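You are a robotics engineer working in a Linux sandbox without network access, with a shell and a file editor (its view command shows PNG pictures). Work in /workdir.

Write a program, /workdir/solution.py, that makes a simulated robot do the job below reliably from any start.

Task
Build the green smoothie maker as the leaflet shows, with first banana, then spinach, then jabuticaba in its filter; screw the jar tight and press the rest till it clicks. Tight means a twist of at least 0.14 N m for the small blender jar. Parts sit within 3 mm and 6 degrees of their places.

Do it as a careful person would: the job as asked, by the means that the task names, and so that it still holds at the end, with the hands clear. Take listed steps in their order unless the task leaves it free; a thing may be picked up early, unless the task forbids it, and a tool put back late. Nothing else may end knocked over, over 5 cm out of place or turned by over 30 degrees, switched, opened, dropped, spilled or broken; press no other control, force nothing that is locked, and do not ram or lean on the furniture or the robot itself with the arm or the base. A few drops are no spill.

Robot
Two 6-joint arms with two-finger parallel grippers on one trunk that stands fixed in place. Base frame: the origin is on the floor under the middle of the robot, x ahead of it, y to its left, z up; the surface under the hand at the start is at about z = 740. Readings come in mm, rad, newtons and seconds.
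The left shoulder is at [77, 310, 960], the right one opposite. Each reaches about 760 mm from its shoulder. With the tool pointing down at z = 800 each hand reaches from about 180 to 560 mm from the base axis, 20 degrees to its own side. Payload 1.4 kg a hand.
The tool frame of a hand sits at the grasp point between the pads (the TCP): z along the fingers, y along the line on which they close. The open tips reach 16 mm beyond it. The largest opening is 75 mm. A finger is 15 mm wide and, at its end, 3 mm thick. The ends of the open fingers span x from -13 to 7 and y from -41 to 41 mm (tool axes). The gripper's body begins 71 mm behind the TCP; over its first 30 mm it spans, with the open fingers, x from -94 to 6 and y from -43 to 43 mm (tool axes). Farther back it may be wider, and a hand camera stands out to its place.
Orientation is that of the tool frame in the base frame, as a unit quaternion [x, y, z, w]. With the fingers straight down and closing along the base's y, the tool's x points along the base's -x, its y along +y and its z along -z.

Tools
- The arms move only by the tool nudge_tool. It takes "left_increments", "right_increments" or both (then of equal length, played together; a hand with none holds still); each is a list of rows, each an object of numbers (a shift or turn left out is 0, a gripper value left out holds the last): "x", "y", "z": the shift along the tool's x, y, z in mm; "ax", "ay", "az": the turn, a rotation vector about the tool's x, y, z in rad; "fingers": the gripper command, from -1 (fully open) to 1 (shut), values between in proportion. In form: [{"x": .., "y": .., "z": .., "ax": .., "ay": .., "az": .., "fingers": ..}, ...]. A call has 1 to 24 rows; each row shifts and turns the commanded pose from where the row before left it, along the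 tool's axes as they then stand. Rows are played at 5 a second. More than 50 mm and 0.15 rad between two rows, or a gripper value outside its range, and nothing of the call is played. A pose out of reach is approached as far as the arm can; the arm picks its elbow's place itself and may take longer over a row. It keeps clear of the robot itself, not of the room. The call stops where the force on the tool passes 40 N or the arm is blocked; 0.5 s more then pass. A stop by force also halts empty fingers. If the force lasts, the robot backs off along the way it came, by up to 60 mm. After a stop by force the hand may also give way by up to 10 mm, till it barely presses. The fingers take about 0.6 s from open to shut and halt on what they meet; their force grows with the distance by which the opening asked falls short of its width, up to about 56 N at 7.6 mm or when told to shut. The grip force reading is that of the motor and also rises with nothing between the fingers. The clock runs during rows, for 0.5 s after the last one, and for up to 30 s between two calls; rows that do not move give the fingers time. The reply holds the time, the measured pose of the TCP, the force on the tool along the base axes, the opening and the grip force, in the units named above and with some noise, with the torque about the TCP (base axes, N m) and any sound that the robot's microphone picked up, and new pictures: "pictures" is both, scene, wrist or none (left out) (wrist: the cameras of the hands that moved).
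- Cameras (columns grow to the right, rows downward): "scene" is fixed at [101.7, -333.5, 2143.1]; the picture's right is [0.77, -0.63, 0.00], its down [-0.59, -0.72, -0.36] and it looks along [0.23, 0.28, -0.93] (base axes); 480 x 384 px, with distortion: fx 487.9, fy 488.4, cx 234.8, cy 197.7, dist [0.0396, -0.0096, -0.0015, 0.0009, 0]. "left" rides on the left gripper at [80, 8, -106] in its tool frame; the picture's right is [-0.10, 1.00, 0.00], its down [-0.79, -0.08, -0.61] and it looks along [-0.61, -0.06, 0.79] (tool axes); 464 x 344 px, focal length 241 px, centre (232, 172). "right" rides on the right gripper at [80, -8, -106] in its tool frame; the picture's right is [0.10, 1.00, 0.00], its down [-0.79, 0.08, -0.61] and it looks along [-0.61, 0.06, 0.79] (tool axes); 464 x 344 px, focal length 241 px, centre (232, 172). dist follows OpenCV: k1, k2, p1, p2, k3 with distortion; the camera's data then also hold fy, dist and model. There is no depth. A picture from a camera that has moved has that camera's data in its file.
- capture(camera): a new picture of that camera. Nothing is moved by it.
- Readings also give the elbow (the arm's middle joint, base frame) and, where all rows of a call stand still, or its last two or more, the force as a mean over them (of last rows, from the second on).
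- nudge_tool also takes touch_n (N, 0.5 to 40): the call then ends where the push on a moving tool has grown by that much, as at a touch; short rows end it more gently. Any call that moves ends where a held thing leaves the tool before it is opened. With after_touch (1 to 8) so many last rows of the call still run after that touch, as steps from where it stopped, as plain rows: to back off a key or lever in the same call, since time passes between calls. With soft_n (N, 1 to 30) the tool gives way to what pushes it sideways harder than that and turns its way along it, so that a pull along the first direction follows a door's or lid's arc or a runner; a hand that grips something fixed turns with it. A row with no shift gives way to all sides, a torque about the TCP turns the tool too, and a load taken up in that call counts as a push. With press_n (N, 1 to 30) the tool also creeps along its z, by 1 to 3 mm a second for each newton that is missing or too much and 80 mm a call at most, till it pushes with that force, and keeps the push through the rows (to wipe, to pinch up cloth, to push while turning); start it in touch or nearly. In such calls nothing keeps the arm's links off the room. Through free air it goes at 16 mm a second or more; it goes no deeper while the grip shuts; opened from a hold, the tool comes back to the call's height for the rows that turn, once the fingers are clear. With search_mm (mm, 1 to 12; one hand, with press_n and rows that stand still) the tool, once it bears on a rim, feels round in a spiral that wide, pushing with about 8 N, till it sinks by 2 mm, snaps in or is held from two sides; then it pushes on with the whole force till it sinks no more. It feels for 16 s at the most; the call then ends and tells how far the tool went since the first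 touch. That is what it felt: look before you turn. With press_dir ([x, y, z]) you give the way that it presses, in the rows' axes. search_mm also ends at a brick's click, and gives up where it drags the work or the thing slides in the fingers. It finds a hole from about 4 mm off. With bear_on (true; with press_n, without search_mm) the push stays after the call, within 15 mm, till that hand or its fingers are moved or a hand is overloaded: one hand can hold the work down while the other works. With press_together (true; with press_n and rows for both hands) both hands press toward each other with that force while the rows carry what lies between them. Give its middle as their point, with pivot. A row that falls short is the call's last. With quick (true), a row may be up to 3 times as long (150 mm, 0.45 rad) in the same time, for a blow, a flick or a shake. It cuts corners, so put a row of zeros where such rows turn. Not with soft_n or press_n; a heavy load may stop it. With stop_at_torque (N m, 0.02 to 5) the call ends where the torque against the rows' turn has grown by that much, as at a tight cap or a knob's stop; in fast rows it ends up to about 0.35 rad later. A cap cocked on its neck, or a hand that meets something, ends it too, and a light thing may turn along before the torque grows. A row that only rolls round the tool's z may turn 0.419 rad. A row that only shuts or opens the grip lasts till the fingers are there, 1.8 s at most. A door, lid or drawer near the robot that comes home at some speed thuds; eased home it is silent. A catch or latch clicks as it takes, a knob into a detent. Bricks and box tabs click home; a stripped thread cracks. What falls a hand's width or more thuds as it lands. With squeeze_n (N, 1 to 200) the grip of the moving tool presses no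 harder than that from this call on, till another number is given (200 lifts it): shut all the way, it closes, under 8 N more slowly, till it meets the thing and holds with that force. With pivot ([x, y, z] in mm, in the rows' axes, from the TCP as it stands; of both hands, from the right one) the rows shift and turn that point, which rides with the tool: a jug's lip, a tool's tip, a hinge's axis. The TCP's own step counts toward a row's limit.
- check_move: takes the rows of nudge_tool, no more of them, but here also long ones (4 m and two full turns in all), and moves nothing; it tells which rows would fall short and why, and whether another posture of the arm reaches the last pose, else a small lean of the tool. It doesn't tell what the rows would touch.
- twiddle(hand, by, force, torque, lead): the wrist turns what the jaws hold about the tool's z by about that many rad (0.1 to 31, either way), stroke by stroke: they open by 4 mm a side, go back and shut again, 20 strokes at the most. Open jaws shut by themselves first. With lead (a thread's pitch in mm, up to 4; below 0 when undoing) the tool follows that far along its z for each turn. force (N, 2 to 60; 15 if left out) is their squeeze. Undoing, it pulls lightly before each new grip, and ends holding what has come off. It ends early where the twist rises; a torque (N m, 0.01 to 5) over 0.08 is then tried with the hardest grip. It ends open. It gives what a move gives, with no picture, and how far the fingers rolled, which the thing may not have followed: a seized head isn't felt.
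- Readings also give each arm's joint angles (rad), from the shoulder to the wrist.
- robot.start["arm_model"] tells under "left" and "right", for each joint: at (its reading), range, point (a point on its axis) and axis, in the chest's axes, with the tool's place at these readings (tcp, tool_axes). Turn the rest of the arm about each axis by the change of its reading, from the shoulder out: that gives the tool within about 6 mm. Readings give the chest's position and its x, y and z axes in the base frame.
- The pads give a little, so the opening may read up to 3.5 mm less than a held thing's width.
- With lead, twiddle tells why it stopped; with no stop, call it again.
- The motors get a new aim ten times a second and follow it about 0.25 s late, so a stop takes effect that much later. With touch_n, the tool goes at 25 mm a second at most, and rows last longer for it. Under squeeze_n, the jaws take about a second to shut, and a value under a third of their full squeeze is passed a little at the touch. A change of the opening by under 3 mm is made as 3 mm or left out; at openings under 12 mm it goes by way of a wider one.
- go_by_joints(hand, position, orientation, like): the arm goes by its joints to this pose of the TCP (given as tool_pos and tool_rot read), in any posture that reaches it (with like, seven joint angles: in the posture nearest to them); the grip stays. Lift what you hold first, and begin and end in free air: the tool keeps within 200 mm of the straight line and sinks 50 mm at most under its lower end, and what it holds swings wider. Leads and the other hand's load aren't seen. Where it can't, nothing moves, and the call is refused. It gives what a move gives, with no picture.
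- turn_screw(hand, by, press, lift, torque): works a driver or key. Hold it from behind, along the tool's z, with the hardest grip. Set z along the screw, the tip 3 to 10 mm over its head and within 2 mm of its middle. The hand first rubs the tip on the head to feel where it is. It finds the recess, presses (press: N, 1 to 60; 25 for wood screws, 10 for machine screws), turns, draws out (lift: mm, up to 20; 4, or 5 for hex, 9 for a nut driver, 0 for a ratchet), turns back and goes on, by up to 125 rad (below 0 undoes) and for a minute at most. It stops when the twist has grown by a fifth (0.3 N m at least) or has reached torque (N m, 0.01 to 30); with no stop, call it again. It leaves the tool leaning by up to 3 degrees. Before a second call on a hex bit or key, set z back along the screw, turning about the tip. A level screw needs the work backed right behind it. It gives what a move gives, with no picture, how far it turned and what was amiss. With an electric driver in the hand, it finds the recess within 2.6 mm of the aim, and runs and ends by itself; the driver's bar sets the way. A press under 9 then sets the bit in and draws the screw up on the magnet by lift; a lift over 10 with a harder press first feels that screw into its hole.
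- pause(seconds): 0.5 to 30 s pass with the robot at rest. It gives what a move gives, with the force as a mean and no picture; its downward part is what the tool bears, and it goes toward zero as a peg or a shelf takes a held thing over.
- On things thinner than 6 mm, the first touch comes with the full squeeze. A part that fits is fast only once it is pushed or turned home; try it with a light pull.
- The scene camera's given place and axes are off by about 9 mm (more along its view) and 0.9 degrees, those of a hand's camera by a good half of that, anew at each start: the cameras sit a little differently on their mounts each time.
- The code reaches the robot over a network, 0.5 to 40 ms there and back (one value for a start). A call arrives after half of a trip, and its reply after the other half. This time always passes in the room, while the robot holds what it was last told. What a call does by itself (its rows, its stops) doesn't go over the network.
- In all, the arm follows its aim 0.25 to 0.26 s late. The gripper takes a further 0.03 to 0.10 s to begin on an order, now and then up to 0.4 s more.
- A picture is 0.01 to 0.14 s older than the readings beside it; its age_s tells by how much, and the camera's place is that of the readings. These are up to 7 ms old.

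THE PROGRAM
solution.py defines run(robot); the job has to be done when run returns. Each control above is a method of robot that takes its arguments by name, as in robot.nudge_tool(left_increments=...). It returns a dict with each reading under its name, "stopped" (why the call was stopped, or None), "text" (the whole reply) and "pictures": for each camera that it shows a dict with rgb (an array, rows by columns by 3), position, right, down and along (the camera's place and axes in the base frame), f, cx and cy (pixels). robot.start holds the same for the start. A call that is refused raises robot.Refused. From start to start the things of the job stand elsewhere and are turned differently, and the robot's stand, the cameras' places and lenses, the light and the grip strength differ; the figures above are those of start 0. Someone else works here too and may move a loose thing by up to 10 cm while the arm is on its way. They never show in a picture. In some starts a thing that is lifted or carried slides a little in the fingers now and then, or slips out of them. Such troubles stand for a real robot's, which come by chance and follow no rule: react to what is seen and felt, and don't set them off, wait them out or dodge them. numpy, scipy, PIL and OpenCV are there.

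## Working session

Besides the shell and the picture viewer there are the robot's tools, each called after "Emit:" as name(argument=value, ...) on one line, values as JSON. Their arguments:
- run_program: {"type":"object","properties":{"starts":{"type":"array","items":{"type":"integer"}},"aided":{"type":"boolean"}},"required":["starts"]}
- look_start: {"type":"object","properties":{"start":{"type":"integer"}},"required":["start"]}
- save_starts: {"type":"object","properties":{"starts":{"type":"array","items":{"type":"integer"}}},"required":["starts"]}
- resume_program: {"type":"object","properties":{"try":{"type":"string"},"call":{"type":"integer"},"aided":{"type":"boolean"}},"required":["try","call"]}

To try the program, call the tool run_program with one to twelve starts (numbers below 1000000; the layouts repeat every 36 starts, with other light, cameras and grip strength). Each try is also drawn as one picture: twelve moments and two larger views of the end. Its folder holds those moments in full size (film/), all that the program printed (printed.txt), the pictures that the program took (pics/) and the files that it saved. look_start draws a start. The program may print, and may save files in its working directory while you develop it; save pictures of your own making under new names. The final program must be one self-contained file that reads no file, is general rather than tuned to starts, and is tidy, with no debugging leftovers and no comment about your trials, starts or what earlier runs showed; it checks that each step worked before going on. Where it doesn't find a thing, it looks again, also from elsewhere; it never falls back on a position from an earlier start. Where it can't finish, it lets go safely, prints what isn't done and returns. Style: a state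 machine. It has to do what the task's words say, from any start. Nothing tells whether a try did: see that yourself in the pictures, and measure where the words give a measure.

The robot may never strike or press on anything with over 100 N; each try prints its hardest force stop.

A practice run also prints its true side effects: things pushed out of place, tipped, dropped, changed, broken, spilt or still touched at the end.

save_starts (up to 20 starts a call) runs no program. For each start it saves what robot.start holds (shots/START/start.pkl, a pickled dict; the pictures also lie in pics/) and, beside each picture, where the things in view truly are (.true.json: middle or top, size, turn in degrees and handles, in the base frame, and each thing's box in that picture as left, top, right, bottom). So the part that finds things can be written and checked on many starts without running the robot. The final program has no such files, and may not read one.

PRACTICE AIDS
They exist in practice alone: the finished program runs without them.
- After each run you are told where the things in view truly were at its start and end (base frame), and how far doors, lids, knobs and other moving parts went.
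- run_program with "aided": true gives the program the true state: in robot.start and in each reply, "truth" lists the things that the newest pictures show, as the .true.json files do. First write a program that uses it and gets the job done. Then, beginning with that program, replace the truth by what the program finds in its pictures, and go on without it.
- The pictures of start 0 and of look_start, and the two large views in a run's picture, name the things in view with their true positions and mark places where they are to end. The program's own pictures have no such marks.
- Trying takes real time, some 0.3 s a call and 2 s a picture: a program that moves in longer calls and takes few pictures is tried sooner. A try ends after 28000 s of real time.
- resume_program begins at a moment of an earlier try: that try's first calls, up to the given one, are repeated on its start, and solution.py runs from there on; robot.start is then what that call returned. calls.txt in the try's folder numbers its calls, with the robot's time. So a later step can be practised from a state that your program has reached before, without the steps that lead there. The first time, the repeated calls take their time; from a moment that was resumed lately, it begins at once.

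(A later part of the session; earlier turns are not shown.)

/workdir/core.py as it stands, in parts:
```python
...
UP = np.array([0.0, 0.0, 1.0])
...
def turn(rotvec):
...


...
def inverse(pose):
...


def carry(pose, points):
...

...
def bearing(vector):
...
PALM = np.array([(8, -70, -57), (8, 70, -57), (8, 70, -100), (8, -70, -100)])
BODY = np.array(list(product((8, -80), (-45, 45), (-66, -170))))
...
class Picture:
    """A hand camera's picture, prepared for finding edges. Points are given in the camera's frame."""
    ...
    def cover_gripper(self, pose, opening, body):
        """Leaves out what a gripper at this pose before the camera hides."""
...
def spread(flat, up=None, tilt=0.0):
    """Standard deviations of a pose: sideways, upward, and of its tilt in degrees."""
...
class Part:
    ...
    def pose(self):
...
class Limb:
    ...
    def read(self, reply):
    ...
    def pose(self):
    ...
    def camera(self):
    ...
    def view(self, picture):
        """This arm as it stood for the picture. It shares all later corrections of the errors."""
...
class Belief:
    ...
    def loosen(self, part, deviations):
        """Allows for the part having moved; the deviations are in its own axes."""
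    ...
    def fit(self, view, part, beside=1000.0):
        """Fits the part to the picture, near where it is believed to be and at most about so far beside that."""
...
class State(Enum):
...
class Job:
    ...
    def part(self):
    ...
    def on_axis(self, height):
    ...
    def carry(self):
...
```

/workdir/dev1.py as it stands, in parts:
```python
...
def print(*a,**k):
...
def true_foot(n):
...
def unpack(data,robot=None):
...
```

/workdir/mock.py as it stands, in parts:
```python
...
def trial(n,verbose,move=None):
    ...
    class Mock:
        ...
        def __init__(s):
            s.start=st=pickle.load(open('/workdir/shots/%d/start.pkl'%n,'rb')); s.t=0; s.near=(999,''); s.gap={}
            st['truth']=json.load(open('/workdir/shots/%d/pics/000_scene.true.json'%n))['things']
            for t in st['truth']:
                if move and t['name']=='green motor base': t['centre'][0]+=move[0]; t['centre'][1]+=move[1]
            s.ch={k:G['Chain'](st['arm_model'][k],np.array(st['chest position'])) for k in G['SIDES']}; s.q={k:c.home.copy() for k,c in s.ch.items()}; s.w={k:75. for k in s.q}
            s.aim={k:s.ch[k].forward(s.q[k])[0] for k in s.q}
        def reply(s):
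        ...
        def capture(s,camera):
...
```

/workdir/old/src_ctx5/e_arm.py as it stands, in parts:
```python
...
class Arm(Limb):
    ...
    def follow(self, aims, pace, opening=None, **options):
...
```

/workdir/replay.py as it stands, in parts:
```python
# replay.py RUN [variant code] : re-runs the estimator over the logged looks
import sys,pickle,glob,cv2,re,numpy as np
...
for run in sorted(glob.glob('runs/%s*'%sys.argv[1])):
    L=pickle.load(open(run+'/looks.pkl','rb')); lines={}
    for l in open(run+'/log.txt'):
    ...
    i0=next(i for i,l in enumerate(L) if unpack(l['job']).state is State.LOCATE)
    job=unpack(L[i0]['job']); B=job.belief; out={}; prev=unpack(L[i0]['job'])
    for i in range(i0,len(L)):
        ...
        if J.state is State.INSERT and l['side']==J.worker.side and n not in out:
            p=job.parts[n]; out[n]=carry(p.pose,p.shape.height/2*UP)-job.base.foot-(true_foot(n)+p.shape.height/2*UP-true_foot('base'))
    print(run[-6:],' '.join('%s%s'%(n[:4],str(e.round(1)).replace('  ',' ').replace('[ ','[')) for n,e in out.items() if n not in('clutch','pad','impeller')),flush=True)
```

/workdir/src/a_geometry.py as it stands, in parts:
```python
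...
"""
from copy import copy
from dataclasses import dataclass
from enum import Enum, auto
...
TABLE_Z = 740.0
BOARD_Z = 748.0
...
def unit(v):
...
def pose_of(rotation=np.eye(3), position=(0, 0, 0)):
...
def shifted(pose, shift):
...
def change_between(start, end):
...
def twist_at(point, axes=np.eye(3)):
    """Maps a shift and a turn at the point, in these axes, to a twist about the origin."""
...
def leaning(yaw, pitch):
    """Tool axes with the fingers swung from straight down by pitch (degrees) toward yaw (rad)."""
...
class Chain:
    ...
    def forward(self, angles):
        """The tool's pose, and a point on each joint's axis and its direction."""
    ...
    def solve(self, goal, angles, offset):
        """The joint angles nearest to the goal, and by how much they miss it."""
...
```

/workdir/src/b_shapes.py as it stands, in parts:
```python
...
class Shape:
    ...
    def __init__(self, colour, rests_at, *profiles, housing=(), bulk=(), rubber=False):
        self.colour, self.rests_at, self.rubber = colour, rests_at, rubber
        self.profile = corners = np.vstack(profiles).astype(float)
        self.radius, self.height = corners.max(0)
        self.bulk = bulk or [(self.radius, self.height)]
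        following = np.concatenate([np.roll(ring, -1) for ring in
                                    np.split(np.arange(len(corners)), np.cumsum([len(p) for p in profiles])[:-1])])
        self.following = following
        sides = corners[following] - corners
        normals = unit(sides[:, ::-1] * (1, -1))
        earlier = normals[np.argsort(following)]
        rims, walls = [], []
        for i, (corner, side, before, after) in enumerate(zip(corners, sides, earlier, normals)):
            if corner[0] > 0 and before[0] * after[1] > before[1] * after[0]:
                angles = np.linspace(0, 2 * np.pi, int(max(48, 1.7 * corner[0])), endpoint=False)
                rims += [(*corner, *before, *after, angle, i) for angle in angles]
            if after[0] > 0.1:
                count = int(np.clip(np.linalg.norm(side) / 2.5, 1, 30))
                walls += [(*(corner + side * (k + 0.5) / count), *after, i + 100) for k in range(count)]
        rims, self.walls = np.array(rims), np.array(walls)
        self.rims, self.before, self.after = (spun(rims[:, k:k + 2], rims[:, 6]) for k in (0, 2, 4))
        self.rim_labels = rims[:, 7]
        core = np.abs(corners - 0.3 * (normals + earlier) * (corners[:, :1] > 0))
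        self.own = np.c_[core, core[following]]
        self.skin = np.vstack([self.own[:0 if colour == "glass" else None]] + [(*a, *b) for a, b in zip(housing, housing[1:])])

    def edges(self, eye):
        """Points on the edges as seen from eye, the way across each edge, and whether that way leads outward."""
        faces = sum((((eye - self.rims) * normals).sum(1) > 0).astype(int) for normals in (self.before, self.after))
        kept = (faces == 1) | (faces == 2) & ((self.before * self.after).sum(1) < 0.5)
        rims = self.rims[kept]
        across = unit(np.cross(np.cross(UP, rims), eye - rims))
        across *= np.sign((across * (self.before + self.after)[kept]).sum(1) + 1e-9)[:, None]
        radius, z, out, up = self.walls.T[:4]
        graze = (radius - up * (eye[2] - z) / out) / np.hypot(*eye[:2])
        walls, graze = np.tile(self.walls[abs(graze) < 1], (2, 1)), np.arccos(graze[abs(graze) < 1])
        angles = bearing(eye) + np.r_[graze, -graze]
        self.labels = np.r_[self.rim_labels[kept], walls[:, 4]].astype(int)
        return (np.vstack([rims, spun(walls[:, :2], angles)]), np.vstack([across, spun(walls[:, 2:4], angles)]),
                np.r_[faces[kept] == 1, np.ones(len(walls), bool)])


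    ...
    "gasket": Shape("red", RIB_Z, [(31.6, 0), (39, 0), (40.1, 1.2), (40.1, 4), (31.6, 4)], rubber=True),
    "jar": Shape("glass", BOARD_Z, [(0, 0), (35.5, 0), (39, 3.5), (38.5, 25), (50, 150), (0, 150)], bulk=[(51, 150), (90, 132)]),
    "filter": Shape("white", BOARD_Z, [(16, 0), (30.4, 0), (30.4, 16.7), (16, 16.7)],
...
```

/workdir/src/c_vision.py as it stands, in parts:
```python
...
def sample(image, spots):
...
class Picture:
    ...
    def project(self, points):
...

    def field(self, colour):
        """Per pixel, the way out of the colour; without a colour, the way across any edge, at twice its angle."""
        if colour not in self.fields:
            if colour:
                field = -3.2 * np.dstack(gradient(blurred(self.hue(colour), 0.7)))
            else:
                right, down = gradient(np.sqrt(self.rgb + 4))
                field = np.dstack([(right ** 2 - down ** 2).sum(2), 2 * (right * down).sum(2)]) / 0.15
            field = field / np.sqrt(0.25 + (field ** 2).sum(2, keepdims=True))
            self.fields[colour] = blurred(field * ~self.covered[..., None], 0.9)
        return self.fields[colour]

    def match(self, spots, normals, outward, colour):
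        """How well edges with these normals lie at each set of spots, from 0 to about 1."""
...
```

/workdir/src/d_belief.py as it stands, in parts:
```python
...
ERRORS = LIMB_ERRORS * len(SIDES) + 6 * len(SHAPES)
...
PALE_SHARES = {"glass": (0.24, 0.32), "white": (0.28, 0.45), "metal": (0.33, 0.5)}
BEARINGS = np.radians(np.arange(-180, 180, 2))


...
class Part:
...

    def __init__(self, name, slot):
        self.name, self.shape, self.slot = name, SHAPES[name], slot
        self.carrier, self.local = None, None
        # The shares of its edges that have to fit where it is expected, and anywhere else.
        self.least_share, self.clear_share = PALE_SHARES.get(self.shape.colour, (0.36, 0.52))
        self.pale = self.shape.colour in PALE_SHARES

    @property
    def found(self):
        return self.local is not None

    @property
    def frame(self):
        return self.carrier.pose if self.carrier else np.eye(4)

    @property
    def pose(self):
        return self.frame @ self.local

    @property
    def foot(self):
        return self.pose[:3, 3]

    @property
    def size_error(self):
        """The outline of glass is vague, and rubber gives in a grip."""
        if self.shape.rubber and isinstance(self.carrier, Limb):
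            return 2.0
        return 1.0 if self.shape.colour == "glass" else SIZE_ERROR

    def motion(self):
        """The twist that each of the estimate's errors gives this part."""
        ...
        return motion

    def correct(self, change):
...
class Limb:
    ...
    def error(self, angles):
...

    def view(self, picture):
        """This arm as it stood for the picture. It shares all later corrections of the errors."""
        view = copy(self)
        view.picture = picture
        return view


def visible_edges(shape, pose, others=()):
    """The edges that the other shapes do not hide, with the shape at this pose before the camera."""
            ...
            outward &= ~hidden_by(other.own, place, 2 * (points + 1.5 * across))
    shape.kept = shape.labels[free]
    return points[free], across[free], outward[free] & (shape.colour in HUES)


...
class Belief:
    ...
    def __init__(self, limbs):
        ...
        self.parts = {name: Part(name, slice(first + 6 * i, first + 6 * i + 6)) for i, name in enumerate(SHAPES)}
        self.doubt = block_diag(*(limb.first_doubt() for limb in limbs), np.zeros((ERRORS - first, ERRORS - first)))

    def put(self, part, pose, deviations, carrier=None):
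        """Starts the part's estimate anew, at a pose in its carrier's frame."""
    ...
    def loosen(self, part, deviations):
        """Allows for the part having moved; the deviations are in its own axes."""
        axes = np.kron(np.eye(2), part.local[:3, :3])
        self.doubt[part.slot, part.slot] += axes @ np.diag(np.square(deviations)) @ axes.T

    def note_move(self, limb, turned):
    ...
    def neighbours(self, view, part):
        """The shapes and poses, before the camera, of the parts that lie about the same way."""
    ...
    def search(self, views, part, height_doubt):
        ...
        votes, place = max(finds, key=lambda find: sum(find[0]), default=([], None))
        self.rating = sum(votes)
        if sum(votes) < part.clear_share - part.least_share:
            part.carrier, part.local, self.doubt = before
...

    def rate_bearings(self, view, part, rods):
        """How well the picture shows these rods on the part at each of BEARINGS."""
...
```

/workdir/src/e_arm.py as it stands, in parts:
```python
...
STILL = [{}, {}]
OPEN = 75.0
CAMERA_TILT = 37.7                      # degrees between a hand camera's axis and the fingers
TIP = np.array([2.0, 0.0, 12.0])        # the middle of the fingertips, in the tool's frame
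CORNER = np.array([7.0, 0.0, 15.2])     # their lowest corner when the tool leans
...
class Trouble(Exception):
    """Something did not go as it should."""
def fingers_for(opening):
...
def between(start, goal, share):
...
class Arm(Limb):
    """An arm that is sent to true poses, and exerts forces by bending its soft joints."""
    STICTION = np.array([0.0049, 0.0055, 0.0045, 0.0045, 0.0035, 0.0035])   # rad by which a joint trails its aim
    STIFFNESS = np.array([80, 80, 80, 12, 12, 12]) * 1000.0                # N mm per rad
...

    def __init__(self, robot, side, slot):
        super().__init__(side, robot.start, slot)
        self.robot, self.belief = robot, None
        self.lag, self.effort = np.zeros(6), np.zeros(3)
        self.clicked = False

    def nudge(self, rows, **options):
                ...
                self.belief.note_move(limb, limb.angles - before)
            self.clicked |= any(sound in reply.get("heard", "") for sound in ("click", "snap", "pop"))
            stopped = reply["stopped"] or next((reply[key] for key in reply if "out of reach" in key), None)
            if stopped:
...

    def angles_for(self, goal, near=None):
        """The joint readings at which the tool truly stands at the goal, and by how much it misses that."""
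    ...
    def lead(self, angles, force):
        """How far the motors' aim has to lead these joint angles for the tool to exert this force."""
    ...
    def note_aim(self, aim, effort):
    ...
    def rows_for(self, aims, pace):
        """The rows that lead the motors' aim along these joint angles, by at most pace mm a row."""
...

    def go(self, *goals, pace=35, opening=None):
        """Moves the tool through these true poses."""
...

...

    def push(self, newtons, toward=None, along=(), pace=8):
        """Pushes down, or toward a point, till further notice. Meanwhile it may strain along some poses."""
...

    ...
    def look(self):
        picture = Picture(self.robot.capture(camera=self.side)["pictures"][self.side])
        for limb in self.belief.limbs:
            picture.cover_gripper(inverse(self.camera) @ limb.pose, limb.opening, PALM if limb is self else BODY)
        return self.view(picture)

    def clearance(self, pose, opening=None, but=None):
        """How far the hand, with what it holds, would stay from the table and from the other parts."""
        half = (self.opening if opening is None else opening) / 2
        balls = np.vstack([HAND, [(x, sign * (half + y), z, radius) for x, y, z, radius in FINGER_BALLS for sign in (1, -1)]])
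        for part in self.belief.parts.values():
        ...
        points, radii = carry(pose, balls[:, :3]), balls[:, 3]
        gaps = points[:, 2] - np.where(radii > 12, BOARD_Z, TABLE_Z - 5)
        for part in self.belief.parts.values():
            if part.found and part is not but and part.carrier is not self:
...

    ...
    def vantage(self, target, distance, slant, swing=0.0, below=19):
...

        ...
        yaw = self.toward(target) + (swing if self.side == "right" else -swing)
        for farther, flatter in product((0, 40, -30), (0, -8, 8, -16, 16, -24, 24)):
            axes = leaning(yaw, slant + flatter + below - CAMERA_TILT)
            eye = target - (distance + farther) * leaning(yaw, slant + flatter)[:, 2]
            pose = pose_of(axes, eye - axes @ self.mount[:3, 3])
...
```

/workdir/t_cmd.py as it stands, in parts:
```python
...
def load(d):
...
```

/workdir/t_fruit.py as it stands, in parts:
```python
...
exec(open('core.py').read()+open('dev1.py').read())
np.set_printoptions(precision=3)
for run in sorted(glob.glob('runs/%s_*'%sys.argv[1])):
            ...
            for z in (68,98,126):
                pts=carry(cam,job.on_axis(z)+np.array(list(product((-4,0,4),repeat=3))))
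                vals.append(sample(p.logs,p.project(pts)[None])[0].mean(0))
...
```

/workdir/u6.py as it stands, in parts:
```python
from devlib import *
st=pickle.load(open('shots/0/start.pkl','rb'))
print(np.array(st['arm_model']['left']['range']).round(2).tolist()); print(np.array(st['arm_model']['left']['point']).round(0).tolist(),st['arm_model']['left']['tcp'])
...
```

```bash
cd /workdir && cat > t_rel.py <<'E'
import sys,pickle,glob,cv2,re,numpy as np
exec(open('core.py').read()+open('dev1.py').read())
import builtins; print=builtins.print
for run in sorted(glob.glob('runs/040_start[125]')):
    L=pickle.load(open(run+'/looks.pkl','rb'))
    for i,l in enumerate(L):
        J=unpack(l['job'])
        if not J.todo or J.state is not State.CHECK or J.todo[0].name not in('collar','gasket','lid','cap') or l['side']!=J.observer.side: continue
        arm=J.observer; pic=Picture(l['pic'])
        for limb in J.arms: pic.cover_gripper(inverse(arm.camera)@limb.pose,limb.opening,PALM if limb is arm else BODY)
        v=arm.view(pic); B=J.belief; eye=v.camera[:3,3]; R=turn(-bearing(J.base.foot-eye)*UP); s=''
        for n in ('base','collar','filter','lid','cap'):
            p=J.parts[n]
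            if p.carrier is not J.base and n!='base': continue
            keep=B.doubt.copy(); B.loosen(p,spread(3,tilt=2)); S=B.fit(v,p); B.doubt=keep
            ch=np.kron(np.eye(2),R@v.camera[:3,:3])@S.change; sd=np.sqrt(np.diag(np.linalg.inv(S.information+1e-6*np.eye(6))))
            z=dict(base=0,collar=6,filter=26,lid=172,cap=187)[n]
            s+=' | %s %.2f %s t%s'%(n[:4],S.share,R@(p.foot-J.on_axis(z))+ch[:3],np.degrees(R@np.cross(p.pose[:3,2],-UP)+ch[3:])[:2])
        print(run[-6:],J.todo[0].name[:4],l['side'][0],(R@(J.base.foot-eye)).round()[::2],s.replace('  ',' ').replace('[ ','['))
E
python3 t_rel.py
```

```text
start1 coll r [ 327. -201.]  | base 0.66 [-0.1 0.9 0.5] t[0.2 0.4] | coll 0.58 [2.8 1. -0.1] t[0.6 2.7]
start1 gask r [ 298. -196.]  | base 0.65 [-0.6 0.  0.1] t[0.1 0.9] | coll 0.75 [1.2 0.3 -0.6] t[0.4 0.4]
start1 lid r [ 301. -264.]  | base 0.69 [0.3 -0.1 -0.5] t[0.3 0.4] | coll 0.59 [-0.2 0.5 -0.5] t[0.5 -0.2] | filt 0.28 [6.2 1.5 -3.9] t[-0.9 -2.5] | lid 0.82 [1.8 -0.9 -0.5] t[0.5 0.1]
start1 cap l [ 301. -277.]  | base 0.64 [-0.5 -0.3 1.1] t[-0.4 1.6] | coll 0.69 [-0.2 -0.7 0.4] t[-0.6 0.1] | filt 0.22 [-8.  4.8 11.2] t[-0.4 4.1] | lid 0.80 [3. 0.5 0.2] t[-0.5 0.1] | cap 0.73 [3.3 0.6 0.8] t[-0.8 -0.1]
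start2 coll r [ 328. -201.]  | base 0.72 [-0.1 0.2 -0. ] t[0.2 0.9] | coll 0.70 [-1.4 0.2 0.8] t[0.5 0.8]
start2 gask r [ 300. -195.]  | base 0.67 [0.8 0.1 -0.6] t[0.6 0.5] | coll 0.66 [0.5 -0.2 -0.4] t[0.2 0.7]
start2 lid r [ 299. -266.]  | base 0.67 [-0.6 0.4 -0.4] t[0.7 1. ] | coll 0.58 [-2.1 0.4 0. ] t[0.6 0.2] | filt 0.34 [0.8 1. -0.7] t[-0.5 -1.6] | lid 0.84 [2.1 -1.1 -0.6] t[0.5 0.2]
start2 cap l [ 301. -278.]  | base 0.58 [3.3 -0.8 -2. ] t[-1.5 0.5] | coll 0.70 [-0.4 -0.5 1.5] t[-0.5 0. ] | filt 0.16 [-5.3 -8.4 2.2] t[-1. -0.2] | lid 0.81 [3.3 0.4 0.8] t[-0.4 0. ] | cap 0.68 [5.9 0.6 0.7] t[-0.2 -0.2]
start5 coll r [ 325. -203.]  | base 0.66 [-0.4 1.1 0.4] t[0.2 1.3] | coll 0.63 [2.8 0.9 -0.6] t[0.1 0.3]
start5 gask r [ 325. -204.]  | base 0.65 [-0.2 -0.1 0.3] t[0.4 0.8] | coll 0.58 [3.6 -0.2 -1.2] t[0.1 0.2]
start5 lid r [ 300. -271.]  | base 0.61 [-0.9 0.8 0.5] t[0.8 1.2] | coll 0.59 [-1.  0.8 0.4] t[0.4 -0.2] | filt 0.18 [-9. -11.7  2. ] t[0.9 0.4] | lid 0.76 [3.3 -1.2 0. ] t[0.7 0.2]
start5 cap l [ 301. -276.]  | base 0.60 [-1.3 0.5 1.3] t[-0.4 1.5] | coll 0.75 [-0.7 -0.2 -0. ] t[-0.6 0.4] | filt 0.17 [2.4 11.1 3.4] t[-0.6 1.2] | lid 0.83 [2.9 1.5 -0.1] t[-0.7 0.6] | cap 0.51 [4.7 1.7 -0.1] t[-0.9 0.1]
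```

```bash
cd /workdir && cat > t_rel2.py <<'E'
import sys,pickle,glob,cv2,re,numpy as np
exec(open('core.py').read()+open('dev1.py').read())
import builtins; print=builtins.print
np.set_printoptions(precision=2)
for run in sorted(glob.glob('runs/040_start[0-7]')):
    M=pickle.load(open(run+'/marks.pkl','rb')); s=run[-6:]
    for (n,name),m in M.items():
        if name in('LOCATE clutch','LOCATE pad','LOCATE impeller','LOCATE jar','LOCATE filter','LOCATE lid','FINISH '):
            J=unpack(m['job']); s+=' %s%s'%(name[7:11],np.degrees(J.base.pose[:2,2]))
    print(s, 'sd',np.degrees(np.sqrt(np.diag(J.belief.doubt)[J.base.slot][3:5])))
    for a in J.arms: print('    ',np.degrees(a.offset),a.slope*100,a.shift)
E
python3 t_rel2.py
```

```text
start0 clut[0.29 0.01] pad[ 0.45 -0.01] impe[0.59 0.02] impe[0.59 0.02] impe[0.6  0.02] impe[0.6  0.03] impe[0.6  0.03] impe[0.6  0.03] impe[0.61 0.03] sd [0.1  0.11]
     [-0.15  0.2   0.56  2.08  1.81 -4.17] [ 0.14  0.48 -0.43 -0.85  0.05 -0.01] [ 9.88 -4.5   0.96]
     [ 0.83 -0.16  0.12  0.62  1.35 -0.29] [ 0.05  0.67 -0.41 -1.39 -0.49 -0.06] [5.45 4.04 1.7 ]
start1 clut[0.12 0.07] pad[0.38 0.02] impe[0.38 0.2 ] jar[0.31 0.22] filt[0.41 0.14] lid[0.55 0.08] [0.57 0.  ] sd [0.08 0.09]
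     [ 0.15  0.56 -0.14  5.03 -0.2  -4.96] [ 0.18 -0.09 -0.58 -0.59 -0.12  0.98] [20.29 -7.21 -1.7 ]
     [-1.54  0.54  0.31 -0.28 -3.81 -0.68] [ 0.09 -0.03 -0.66 -0.82 -0.37  0.25] [-1.4  -8.19  2.13]
start2 clut[0.13 0.  ] pad[0.33 0.04] impe[0.29 0.13] jar[0.41 0.19] filt[0.44 0.3 ] lid[0.42 0.3 ] [0.51 0.25] sd [0.08 0.1 ]
     [ 0.06  0.11 -0.19 -3.85  0.51 -0.79] [ 0.34  0.29 -0.41 -0.26  0.52  0.6 ] [-16.33   0.65   3.57]
     [ 0.14 -0.07  0.28  0.89  0.87  0.51] [ 0.27  0.1  -0.49 -0.51 -0.7   1.34] [5.23 4.79 0.97]
start3 clut[ 0.37 -0.06] pad[ 0.59 -0.07] impe[0.52 0.18] jar[0.61 0.17] filt[0.69 0.07] sd [0.22 0.23]
     [ 0.99 -0.16  0.6  -1.54  3.96 -1.23] [ 0.17  0.7  -0.34 -0.44 -0.03 -0.15] [-5.8  -1.82  2.46]
     [-0.15  0.27  0.38  4.1  -0.41  0.28] [ 0.02 -0.23 -0.94 -1.47 -0.68  1.61] [19.93  3.22  1.13]
start4 clut[0.17 0.07] pad[0.35 0.05] impe[0.38 0.05] impe[0.38 0.05] impe[0.39 0.05] impe[0.39 0.06] impe[0.39 0.06] impe[0.39 0.06] impe[0.39 0.07] sd [0.1  0.11]
     [-0.19  0.34  0.1   1.12  0.19 -0.94] [ 0.16  0.18 -0.43 -0.7  -0.07 -0.02] [ 5.5  -1.39  1.19]
     [ 0.65 -0.05  0.43 -0.59  1.69  1.12] [-0.06  0.4  -0.18 -0.55 -0.56  0.01] [0.11 2.98 3.83]
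start5 clut[0.15 0.  ] pad[ 0.4 -0.1] impe[0.53 0.11] jar[0.62 0.24] filt[0.61 0.14] lid[0.76 0.05] [ 0.82 -0.05] sd [0.08 0.09]
     [-0.48  0.45  0.3   0.4  -0.36 -2.08] [ 0.29  0.24 -0.36 -0.46 -0.27  0.07] [1.93 2.07 3.29]
     [ 0.11  0.7   0.03 -4.31 -0.57  2.35] [ 0.14  0.15 -0.4  -0.37 -0.37  0.89] [-15.85   1.28   6.08]
start6 clut[ 0.29 -0.  ] pad[0.42 0.04] impe[0.6  0.18] impe[0.62 0.19] impe[0.62 0.19] impe[0.62 0.19] sd [0.11 0.12]
     [-0.37 -0.    0.89  0.96  0.24 -2.65] [ 0.25  0.46 -0.68 -0.87 -0.02 -0.47] [ 5.03 -9.6   1.96]
     [ 0.19 -0.17  0.07 -1.47 -0.51  0.72] [-0.29  0.33 -0.5  -0.95 -0.36  0.25] [-5.   -5.59  1.24]
start7 clut[0.11 0.1 ] pad[0.5  0.18] impe[0.43 0.25] impe[0.45 0.26] sd [0.15 0.17]
     [-0.18  0.18  0.34  3.81 -2.61  1.45] [ 0.22  0.63 -0.65 -1.07 -0.08  0.18] [19.73  4.84 -1.1 ]
     [-1.23  0.08 -0.41  4.28 -1.18 -0.87] [-1.13  0.59  0.03 -0.92 -0.62 -0.56] [12.07  2.28 -2.93]
```

```bash
cd /workdir && python3 - <<'E'
s=open('replay.py').read()
s=s.replace("out[n]=carry(p.pose,p.shape.height/2*UP)-job.base.foot-(true_foot(n)+p.shape.height/2*UP-true_foot('base'))","out[n]=carry(inverse(job.base.pose)@p.pose,p.shape.height/2*UP)@turn(bearing(job.base.pose[:3,0])*UP).T-(true_foot(n)+p.shape.height/2*UP-true_foot('base'))")
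s=s.replace("job=unpack(L[i0]['job']); B=job.belief;","job=unpack(L[i0]['job']); B=job.belief; B.loosen(job.base,spread(0,tilt=float(next((a[1:] for a in sys.argv if a[0]=='+'),0))));")
open('replay.py','w').write(s)
E
(python3 replay.py '040_start[15]' > /tmp/a.txt &  python3 replay.py '040_start[15]' +0.7 '(50, 150), (0, 150)=>(51, 150), (0, 150)' > /tmp/b.txt; wait); cat /tmp/a.txt /tmp/b.txt
```

```text
start1 coll[-0.2 -0.5 -0.8] gask[0.8 0.7 -0. ] jar[1.6 -0.7 -1.9] filt[2.9 -1.8 3.2] bana[1.3 -2.2 -0.6] spin[-0.5 -3.4 -1.4] jabu[1. -2.1 -2.1] lid[1.3 1.1 -0.9] cap[0.7 -1.  0.2]
start5 coll[-0.8 0.5 0.3] gask[-0.3 0.3 -0.2] jar[5.5 2.5 1.9] filt[-0.6 0.7 -0.7] bana[-0.1 -0.1 -1.1] spin[-1.2 -1.3 -0.6] jabu[1.4 -1.4 -1.7] lid[-0.7 0.1 0.3] cap[0.7 0.1 -0.6]
start1 coll[-0.2 -0.5 -0.8] gask[0.8 0.7 -0. ] jar[2.1 -0.9 -1.8] filt[3.9 -2.4 3.7] bana[1.2 -2.1 -0.6] spin[0.9 -3.3 -1.2] jabu[0.8 -3. -1.6] lid[1.2 0.7 -0.5] cap[0.6 -1.2 0.2]
start5 coll[-0.8 0.5 0.3] gask[-0.3 0.3 -0.2] jar[1.1 -1.7 0.4] filt[-0.3 0.1 -1. ] bana[0.3 -0.8 -1.3] spin[0.1 -1.1 -0.9] jabu[1.2 -1. -0.9] lid[-0.7 0.1 0.1] cap[0.7 0. -0.7]
```

```bash
cd /workdir && sed -i 's/^np.set_printoptions(precision=3)/import builtins; print=builtins.print; np.set_printoptions(precision=2)/; s/job.on_axis(z)+np/carry(job.base.pose,z*UP)+np/' t_fruit.py && python3 t_fruit.py 040 | grep -v "CARR" | awk '{k=$1$3$4; a[NR]=$0; key[NR]=k} END{for(i=1;i<=NR;i++) if(key[i]!=key[i+1]) print a[i]}'
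```

```text
start1 275 bana LOCA [ 0.06 -0.14  4.61] [ 0.08 -0.17  4.69] [ 0.07 -0.15  4.69]
start1 292 bana INSE [ 0.06 -0.14  4.6 ] [ 0.07 -0.16  4.68] [ 0.06 -0.15  4.68]
start1 294 spin LOCA [ 0.09 -0.2   4.57] [ 0.07 -0.17  4.69] [ 0.07 -0.15  4.68]
start1 311 spin INSE [ 0.11 -0.21  4.54] [ 0.09 -0.18  4.64] [ 0.07 -0.16  4.61]
start1 313 jabu LOCA [ 0.11 -0.21  4.56] [ 0.07 -0.18  4.42] [ 0.07 -0.16  4.62]
start1 330 jabu INSE [ 0.1  -0.21  4.54] [ 0.07 -0.18  4.41] [ 0.07 -0.16  4.61]
start1 333 lid LOCA [ 0.1  -0.21  4.68] [ 0.1  -0.14  4.66] [ 0.1  -0.19  4.85]
start1 337 lid GRAS [ 0.23 -0.35  4.91] [ 0.23 -0.35  4.91] [ 0.23 -0.35  4.91]
start1 346 lid INSE [ 0.1  -0.22  4.49] [ 0.09 -0.17  4.49] [ 0.1  -0.15  4.48]
start1 348 lid CHEC [ 0.13 -0.18  4.57] [ 0.12 -0.17  4.56] [ 0.12 -0.16  4.33]
start2 175 bana LOCA [ 0.04 -0.17  4.55] [ 0.05 -0.19  4.62] [ 0.04 -0.19  4.64]
start2 192 bana INSE [ 0.04 -0.17  4.55] [ 0.05 -0.19  4.61] [ 0.05 -0.19  4.64]
start2 194 spin LOCA [ 0.07 -0.22  4.48] [ 0.05 -0.2   4.62] [ 0.04 -0.19  4.64]
start2 211 spin INSE [ 0.08 -0.22  4.48] [ 0.06 -0.19  4.61] [ 0.04 -0.19  4.63]
start2 213 jabu LOCA [ 0.08 -0.23  4.47] [ 0.05 -0.19  4.39] [ 0.05 -0.19  4.64]
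start2 228 jabu INSE [ 0.07 -0.21  4.45] [ 0.05 -0.2   4.39] [ 0.05 -0.19  4.63]
start2 231 lid LOCA [ 0.08 -0.23  4.75] [ 0.06 -0.2   4.67] [ 0.08 -0.18  4.71]
start2 235 lid GRAS [ 0.07 -0.2   4.82] [ 0.05 -0.2   4.79] [ 0.05 -0.2   4.79]
start2 254 lid INSE [ 0.07 -0.2   4.6 ] [ 0.06 -0.18  4.54] [ 0.07 -0.17  4.53]
start2 256 lid CHEC [ 0.09 -0.19  4.62] [ 0.08 -0.18  4.6 ] [ 0.07 -0.17  4.55]
start3 175 bana LOCA [ 0.04 -0.12  4.62] [ 0.05 -0.15  4.71] [ 0.05 -0.14  4.7 ]
start3 188 bana INSE [ 0.05 -0.12  4.61] [ 0.05 -0.15  4.71] [ 0.05 -0.14  4.68]
start3 196 spin LOCA [ 0.07 -0.21  4.57] [ 0.05 -0.15  4.65] [ 0.04 -0.14  4.63]
start5 200 bana LOCA [ 0.03 -0.14  4.63] [ 0.04 -0.17  4.72] [ 0.04 -0.17  4.72]
start5 215 bana INSE [ 0.03 -0.15  4.62] [ 0.04 -0.18  4.71] [ 0.04 -0.17  4.7 ]
start5 217 spin LOCA [ 0.07 -0.19  4.53] [ 0.04 -0.17  4.72] [ 0.04 -0.17  4.71]
start5 228 spin INSE [ 0.06 -0.19  4.54] [ 0.04 -0.18  4.72] [ 0.04 -0.17  4.71]
start5 230 jabu LOCA [ 0.06 -0.2   4.57] [ 0.04 -0.16  4.48] [ 0.04 -0.17  4.71]
start5 251 jabu INSE [ 0.06 -0.19  4.55] [ 0.04 -0.17  4.47] [ 0.04 -0.17  4.71]
start5 254 lid LOCA [ 0.08 -0.2   4.74] [ 0.15 -0.25  4.9 ] [ 0.2  -0.29  4.75]
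start5 258 lid GRAS [ 0.22 -0.32  4.72] [ 0.22 -0.32  4.72] [ 0.22 -0.32  4.72]
start5 265 lid INSE [ 0.06 -0.16  4.62] [ 0.04 -0.15  4.55] [ 0.05 -0.14  4.53]
start5 267 lid CHEC [ 0.06 -0.15  4.54] [ 0.05 -0.14  4.53] [ 0.05 -0.14  4.53]
```

```bash
cd /workdir && cat > t_coll.py <<'E'
import sys,pickle,glob
for run in sorted(glob.glob('runs/%s*'%sys.argv[1])):
    M=pickle.load(open(run+'/marks.pkl','rb')); s=run[-7:]; last=None
    for (n,name),m in M.items():
        T=m['truth']
        if 'collar' in T and 'base' in T:
            v=(T['clutch']['foot_top_z'][0]-832,T['collar']['foot_top_z'][0]-832)
            if v!=last and v[0]>-5: s+=' | %s#%d %s'%(name,n,v)
            last=v
    print(s)
E
python3 t_coll.py '040_start[1235]'; grep -n "stroke\|handle\|heard" runs/040_start5/log.txt | cut -c1-150; cat t_pop.py
```

```text
_start1 | INSERT clutch#53 (17.0, -84.0) | RELEASE clutch#69 (0.0, -84.0) | CHECK pad#107 (2.0, -84.0) | CARRY collar#130 (2.0, -53.0) | INSERT collar#137 (2.0, 17.0) | RELEASE collar#143 (2.0, 7.0) | TAMP collar#147 (2.0, 8.0) | CHECK collar#158 (2.0, 6.0) | TIGHTEN jar#385 (2.0, 8.0) | FACE jar#450 (2.0, 6.0) | ADVANCE jar#610 (2.0, 8.0) | RELEASE filter#794 (2.0, 7.0) | CHECK filter#797 (2.0, 8.0) | RELEASE lid#959 (2.0, 6.0)
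_start2 | INSERT clutch#53 (19.0, -84.0) | RELEASE clutch#63 (0.0, -84.0) | CARRY collar#122 (0.0, -54.0) | INSERT collar#128 (0.0, 20.0) | RELEASE collar#144 (0.0, 7.0) | TAMP collar#148 (0.0, 8.0) | CHECK collar#160 (0.0, 6.0) | TIGHTEN jar#387 (0.0, 8.0) | FACE jar#418 (0.0, 6.0) | ADVANCE jar#565 (0.0, 8.0) | RELEASE lid#787 (0.0, 6.0)
_start3 | INSERT clutch#54 (18.0, -84.0) | RELEASE clutch#71 (0.0, -84.0) | CHECK pad#108 (2.0, -84.0) | CARRY collar#128 (2.0, -56.0) | INSERT collar#134 (2.0, 22.0) | RELEASE collar#150 (2.0, 7.0) | TAMP collar#154 (2.0, 8.0) | CHECK collar#165 (2.0, 6.0)
_start5 | INSERT clutch#62 (15.0, -84.0) | RELEASE clutch#79 (0.0, -84.0) | CARRY collar#148 (0.0, -55.0) | INSERT collar#155 (0.0, 16.0) | RELEASE collar#170 (0.0, 7.0) | TAMP collar#174 (0.0, 8.0) | CHECK collar#185 (0.0, 6.0) | TIGHTEN jar#382 (0.0, 8.0) | FACE jar#438 (0.0, 6.0) | ADVANCE jar#545 (0.0, 8.0) | RELEASE spinach#689 (0.0, 7.0) | CHECK spinach#692 (0.0, 8.0) | RELEASE lid#771 (0.0, 6.0)
64:  #79 t144 l f [-2.3 1.3 -0.2] w 25.0 gf 35.2 | heard: snap
147:  #182 t274 l f [-2.1 1.3 2.3] w 42.4 gf 0.1 | heard: snap
231:  handle None -> -100 true -98.0 base -123.0
272:  handle None -> -70 true -69.0 base -123.0
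274:  #330 t463 r {'squeeze_n': 200} f [1.2 -0.2 0. ] w 3.4 gf 56.8 | heard: pop tw0.03
275:  stroke 60 pitch 56 screwed 55 handle -125 False before: jar -132.0 tilt 0 34.0 coll -122.0 6.0
278:  stroke 60 pitch 56 screwed 112 handle 178 False before: jar 163.0 tilt 0 35.0 coll -124.0 8.0
281:  stroke 60 pitch 56 screwed 167 handle 123 False before: jar 99.0 tilt 0 34.0 coll -127.0 8.0
284:  stroke 60 pitch 56 screwed 223 handle 67 False before: jar 34.0 tilt 0 33.0 coll -131.0 8.0
287:  stroke 60 pitch 56 screwed 278 handle 12 False before: jar -29.0 tilt 0 33.0 coll -134.0 8.0
294:  stroke 60 pitch 56 screwed 334 handle -44 False before: jar -94.0 tilt 1 31.0 coll -149.0 7.0
297:  stroke 60 pitch 56 screwed 337 handle -47 True before: jar -102.0 tilt 0 30.0 coll -153.0 6.0
301:  handle -47 -> -102 true -102.0 base -123.0
304:  stroke 24 pitch 56 screwed 356 handle -121 False before: jar -130.0 tilt 0 32.0 coll 179.0 8.0
307:  handle -121 -> -132 true -130.0 base -123.0
310:  stroke 53 pitch 56 screwed 404 handle 179 False before: jar 172.0 tilt 0 32.0 coll 121.0 8.0
313:  stroke 53 pitch 56 screwed 453 handle 131 False before: jar 114.0 tilt 0 32.0 coll 63.0 8.0
316:  stroke 53 pitch 56 screwed 502 handle 82 False before: jar 57.0 tilt 0 32.0 coll 7.0 8.0
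319:  stroke 53 pitch 56 screwed 550 handle 33 False before: jar -1.0 tilt 0 32.0 coll -52.0 8.0
322:  stroke 53 pitch 56 screwed 600 handle -16 False before: jar -60.0 tilt 0 32.0 coll -111.0 8.0
325:  stroke 53 pitch 56 screwed 648 handle -65 False before: jar -117.0 tilt 0 32.0 coll -167.0 8.0
328:  stroke 53 pitch 56 screwed 697 handle -113 False before: jar -173.0 tilt 0 32.0 coll 136.0 8.0
331:  handle -113 -> -172 true -173.0 base -123.0
434:  #659 t1054 r f [0.5 0.1 -0.2] w 41.8 gf 0.0 | heard: thud
533:  #771 t1217 l f [-3.3 2.8 -1.9] w 46.2 gf 42.9 | heard: snap
586:  #841 t1315 r f [-1.8 -1.1 -1.6] w 40.3 gf 44.6 | heard: snap
import pickle,glob,numpy as np,sys
from core import *
np.set_printoptions(precision=1,suppress=True,linewidth=200)
def P(o,side): return pose_of(Rotation.from_quat(o[side+'_tool_rot']).as_matrix(),o[side+'_tool_pos'])
for d in sorted(glob.glob('runs/%s_*'%sys.argv[1])):
    C=[c for c in pickle.load(open(d+'/calls.pkl','rb')) if c[1]=='nudge_tool' and 'right_increments' in c[2]]; n=0; popped=False
    G=pickle.load(open(d+'/goes.pkl','rb'))
    for a,b in zip(C,C[1:]):
        if b[2].get('squeeze_n')==200:
            g=[g for g in G if g['call1']<=b[0] and g['side']=='right'][-1]
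            ch=change_between(P(a[3],'right'),P(b[3],'right')); R=turn(-bearing(P(a[3],'right')[:3,2])*UP)
            print(d[-6:],b[0],g['state'][:4],'moved',R@ch[:3],'rot',np.degrees(R@ch[3:]),'w',b[3]['right_grip_width'],'miss before',R@(g['p1']-g['goal'])[:3,3],'dt %.1f'%(b[3]['t']-a[3]['t']),b[3].get('heard',''))
            popped|='pop' in b[3].get('heard','')
            n+=popped
            if n>2: break
```

```bash
cd /workdir && mkdir -p old/v40 && cp src/* dev1.py mock.py old/v40/ && grep -oh "tw[-0-9.]*" runs/040_start[1235]/log.txt | tr '\n' ' ' | cut -c1-900; echo; python3 - <<'E'
import re
def edit(path,*pairs):
    s=open(path).read()
    for a,b in pairs:
        assert s.count(a)==1,(path,a,s.count(a))
        s=s.replace(a,b)
    open(path,'w').write(s)
edit('src/b_shapes.py',
("        self.profile = corners = np.vstack","        corners = np.vstack"),
("        self.following = following\n",""),
("        self.bulk = bulk or","        self.pivot = min(self.radius, self.height / 2)      # the height on its axis by which it is lined up\n        self.bulk = bulk or"),
("        for i, (corner, side, before, after) in enumerate(zip(corners, sides, earlier, normals)):","        for corner, side, before, after in zip(corners, sides, earlier, normals):"),
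("*after, angle, i) for","*after, angle) for"),
("*after, i + 100) for","*after) for"),
("        self.rim_labels = rims[:, 7]\n",""),
("self.walls.T[:4]","self.walls.T"),
("        self.labels = np.r_[self.rim_labels[kept], walls[:, 4]].astype(int)\n",""),
("walls[:, 2:4]","walls[:, 2:]"),
("(50, 150), (0, 150)]","(51, 150), (0, 150)]"),
)
edit('src/c_vision.py',
('''    def field(self, colour):''','''    def darkening(self, earlier, points):
        """By what share the blue light from these points has dropped since an earlier picture from the same place."""
        drop = np.log((earlier.rgb[..., 2] + 8) / (self.rgb[..., 2] + 8))
        return sample(drop, self.project(points)[None]).mean() - np.median(drop[:200])

    def field(self, colour):'''))
edit('src/d_belief.py',
("BEARINGS = np.radians(np.arange(-180, 180, 2))\n",""),
('''    @property
    def size_error(self):''','''    @property
    def yaw(self):
        """The bearing of its x axis, on which the jar has its handle."""
        return bearing(self.pose[:3, 0])

    @yaw.setter
    def yaw(self, yaw):
        self.local = self.local @ pose_of(turn((yaw - self.yaw) * UP))

    @property
    def axes(self):
        """Ahead, left and up along its own axis, in its carrier's frame."""
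        up = self.local[:3, 2]
        ahead = unit(np.cross((0, 1, 0), up))
        return np.c_[ahead, np.cross(up, ahead), up]

    @property
    def held(self):
        return isinstance(self.carrier, Limb)

    @property
    def size_error(self):'''),
("        if self.shape.rubber and isinstance(self.carrier, Limb):","        if self.shape.rubber and self.held:"),
("    shape.kept = shape.labels[free]\n",""),
('''        """Allows for the part having moved; the deviations are in its own axes."""
        axes = np.kron(np.eye(2), part.local[:3, :3])
        self.doubt[part.slot, part.slot] += axes @ np.diag(np.square(deviations)) @ axes.T
''','''        """Allows for the part having shifted along its axes, and tipped about its foot or about the fingers."""
        up = part.local[:3, 2]
        twist = twist_at(-up * (part.local[:3, 3] @ up) * part.held, part.axes)
        self.doubt[part.slot, part.slot] += twist @ np.diag(np.square(deviations)) @ twist.T
'''),
("        self.rating = sum(votes)\n",""),
('''np.zeros((ERRORS - first, ERRORS - first)))
''','''np.zeros((ERRORS - first, ERRORS - first)))
        self.unsnapped = False      # a catch has yet to click, or was heard to pop open again
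'''),
)
s=open('src/d_belief.py').read()
s=s[:s.index('    def rate_bearings')]+'''    def find_bearing(self, views, part, rods, near=0.0, within=np.pi):
        """The bearing at which the pictures show these rods on the part."""
        bearings = near + np.arange(-within, within, 0.03)
        scores, shifts = np.zeros(len(bearings)), np.array(list(product((-1, 0, 1), repeat=2)))[:, None]
        for view in views:
            picture, pose = view.picture, inverse(view.camera) @ pose_of(position=part.foot)
            others = self.neighbours(view, part) + [(part.shape, pose)]
            for (i, angle), (shape, place) in product(enumerate(bearings), rods):
                points, across, outward = visible_edges(shape, pose @ pose_of(turn(angle * UP)) @ place, others)
                if len(points) > 8:
                    spots, normals = picture.project(points) + shifts, picture.normals(points, across)
                    scores[i] += picture.match(spots, normals, outward, shape.colour).max()
        return bearings[np.convolve(scores, (1, 2, 1), "same").argmax()]
'''
open('src/d_belief.py','w').write(s)

s=open('src/e_arm.py').read()
a=s.index('    def go(self'); b=s.index('    def push(self')
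s=s[:a]+'''    def follow(self, way, pace, opening=None):
        """Moves the joints through these readings."""
        lag, aims = self.lag, [self.aim]
        for angles, ahead in zip([self.angles, *way], way):
            lag = np.clip(lag + 4 * (ahead - angles), -self.STICTION, self.STICTION)
            aims += [at + lag + self.lead(at, self.effort) for at in (angles, ahead)]
        rows = self.rows_for(aims, pace)
        if opening is not None:
            rows[0]["fingers"] = fingers_for(opening)
        self.nudge(rows + STILL)
        if np.abs(aims[-1] - aims[0]).max() > 0.12 and pace > 6:
            self.come_to_rest()
        self.note_aim(aims[-1], self.effort)
        self.lag = np.clip(self.lag, -self.STICTION, self.STICTION)

    def come_to_rest(self):
        for _ in range(5):
            before = self.angles
            self.nudge([{}])
            if np.abs(self.angles - before).max() < 0.01:
                break

    def go(self, *goals, pace=35, opening=None):
        """Moves the tool through these true poses."""
        way = [self.angles]
        for start, goal in zip((self.pose, *goals), goals):
            count = int(np.linalg.norm(change_between(start, goal) * np.repeat([1, 200], 3)) / 25) + 1
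            for share in np.arange(1, count + 1) / count:
                angles, miss = self.angles_for(between(start, goal, share), way[-1])
                if miss > 10:
                    raise Trouble(f"the {self.side} arm cannot reach {goal[:3, 3].round()}")
                way.append(angles)
        self.follow(way[1:], pace, opening)

    def swing_wrist(self, point, shift):
        """Shifts a point that rides with the tool by so much, as seen from above, by the wrist's two bends alone."""
        _, points, axes = self.chain.forward(self.angles + self.error(self.angles))
        slopes = np.cross(axes, point - self.shift - points)[3:5, :2]
        turns = np.linalg.solve(slopes.T, shift)
        turns *= np.abs(turns) * np.linalg.norm(slopes, axis=1) > 0.4
        self.follow([self.angles + np.r_[0, 0, 0, np.clip(turns, -0.025, 0.025), 0]], pace=4)

    def settle(self, point, goal, slack=0.7):
        """Brings a point that rides with the tool onto a goal a little below it.

        The big joints stick and slip by millimetres, so the wrist makes up for a small miss sideways.
        """
        local = carry(inverse(self.pose), point)
        for attempt in range(11):
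            point = carry(self.pose, local)
            miss = goal - point
            aside = np.linalg.norm(miss[:2])
            if (aside > 4 or miss[2] > 2.5) and attempt < 5:
                self.go(shifted(self.pose, miss + 3 * UP), pace=4)
            elif aside > slack and attempt < 8:
                self.swing_wrist(point, miss[:2])
            elif miss[2] < -1.3:
                self.go(shifted(self.pose, max(miss[2], -4) * UP), pace=3)
            else:
                break

    def settle_at(self, pose, slack=0.7):
        """Brings the fingertips to where they are at this pose."""
        self.settle(carry(self.pose, TIP), carry(pose, TIP), slack)

'''+s[b:]
open('src/e_arm.py','w').write(s)
edit('src/e_arm.py',
("np.array([0.0049, 0.0055, 0.0045, 0.0045, 0.0035, 0.0035])   # rad","np.array([3, 8, 5, 5, 6, 4]) / 1000                         # rad"),
("        self.robot, self.belief = robot, None\n","        self.robot, self.belief, self.picture = robot, None, None\n"),
("        self.clicked = False\n",""),
('''            self.clicked |= any(sound in reply.get("heard", "") for sound in ("click", "snap", "pop"))
''','''            for sound in re.findall("click|snap|pop", reply.get("heard", "")):
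                self.belief.unsnapped = sound == "pop"
'''),
('''        picture = Picture(self.robot.capture(camera=self.side)["pictures"][self.side])
        for limb in self.belief.limbs:
            picture.cover_gripper(inverse(self.camera) @ limb.pose, limb.opening, PALM if limb is self else BODY)
        return self.view(picture)
''','''        """A view: this arm as it stands for a new picture. It shares all later corrections of the arm's errors."""
        self.picture = Picture(self.robot.capture(camera=self.side)["pictures"][self.side])
        for limb in self.belief.limbs:
            self.picture.cover_gripper(inverse(self.camera) @ limb.pose, limb.opening, PALM if limb is self else BODY)
        return copy(self)
'''),
('''would stay from the table and from the other parts."""''','''would stay from the table, the shoulder and the other parts."""'''),
('''        gaps = points[:, 2] - np.where(radii > 12, BOARD_Z, TABLE_Z - 5)
''','''        gaps = np.minimum(points[:, 2] - np.where(radii > 12, BOARD_Z, TABLE_Z - 5),
                          np.linalg.norm(points - self.chain.points[1], axis=1) - SHOULDER_RADIUS)
'''),
("OPEN = 75.0\n","OPEN = 75.0\nSHOULDER_RADIUS = 62.0\n"),
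("def clearance(self, pose, opening=None, but=None):","def clearance(self, pose, but=None):"),
("        half = (self.opening if opening is None else opening) / 2\n","        half = self.opening / 2\n"),
("for farther, flatter in product((0, 40, -30), (0, -8, 8, -16, 16, -24, 24)):\n","for turned, farther, flatter in product((0, 0.5, -0.5), (0, 40, -30), (0, -8, 8, -16, 16, -24, 24, -32, -40)):\n"),
("            axes = leaning(yaw, slant + flatter + below - CAMERA_TILT)\n            eye = target - (distance + farther) * leaning(yaw, slant + flatter)[:, 2]",
 "            axes = leaning(yaw + turned, slant + flatter + below - CAMERA_TILT)\n            eye = target - (distance + farther) * leaning(yaw + turned, slant + flatter)[:, 2]"),
)
edit('src/d_belief.py',('''
    def view(self, picture):
        """This arm as it stood for the picture. It shares all later corrections of the errors."""
        view = copy(self)
        view.picture = picture
        return view
''',''))
edit('src/a_geometry.py',("from copy import copy\n","import re\nfrom copy import copy\n"))
import pickle
st=pickle.load(open('shots/0/start.pkl','rb')); print(st['arm_model']['left']['point'],st['chest position'])
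E
```

```text
tw-0.01 tw0.05 tw-0.02 tw0.04 tw0.01 tw0.16 tw0.13 tw0.13 tw0.17 tw0.18 tw0.19 tw0.09 tw0.04 tw0.18 tw0.14 tw0.17 tw0.04 tw0.07 tw0.12 tw0.11 tw0.13 tw-0.05 tw0.21 tw0.29 tw0.23 tw0.29 tw0.17 tw0.28 tw0.06 tw0.12 tw0.47 tw0.51 tw0.02 tw0.07 tw0.07 tw-0.01 tw0.05 tw0.01 tw-0.06 tw-0.01 tw0.01 tw-0.01 tw0.01 tw-0.01 tw0.03 tw0.05 tw-0.04 tw0.02 tw0.25 tw-0.10 tw0.03 tw0.01 tw0.24 tw0.50 tw0.07 tw0.07 tw-0.04 tw0.00 tw0.04 tw0.04 tw0.04 tw0.05 tw-0.04 tw-0.02 tw-0.05 tw0.04 tw0.08 tw0.07 tw0.10 tw0.04 tw0.09 tw0.09 tw0.10 tw0.09 tw0.13 tw0.18 tw0.11 tw0.13 tw0.17 tw0.20 tw0.25 tw0.21 tw0.22 tw0.46 tw0.95 tw0.39 tw0.27 tw0.03 tw-0.03 tw0.06 tw0.04 tw0.01 tw0.03 tw0.12 tw0.14 tw0.11 tw0.19 tw0.17 tw0.10 tw0.10 tw0.18 tw0.14 tw0.13 tw0.10 tw0.18 tw0.21 tw0.33 tw0.60 tw0.13 tw0.06 tw0.09 tw0.03 tw0.03 tw0.02 tw0.01 tw-0.03 

[[60.0, 300.0, -40.9], [77.1, 310.4, 0.0], [77.1, 310.4, 0.0], [97.2, 322.7, 262.9], [309.9, 452.7, 301.6], [344.1, 473.6, 228.0], [310.3, 453.7, 192.3]] [0.1, -0.1, 960.1]
```

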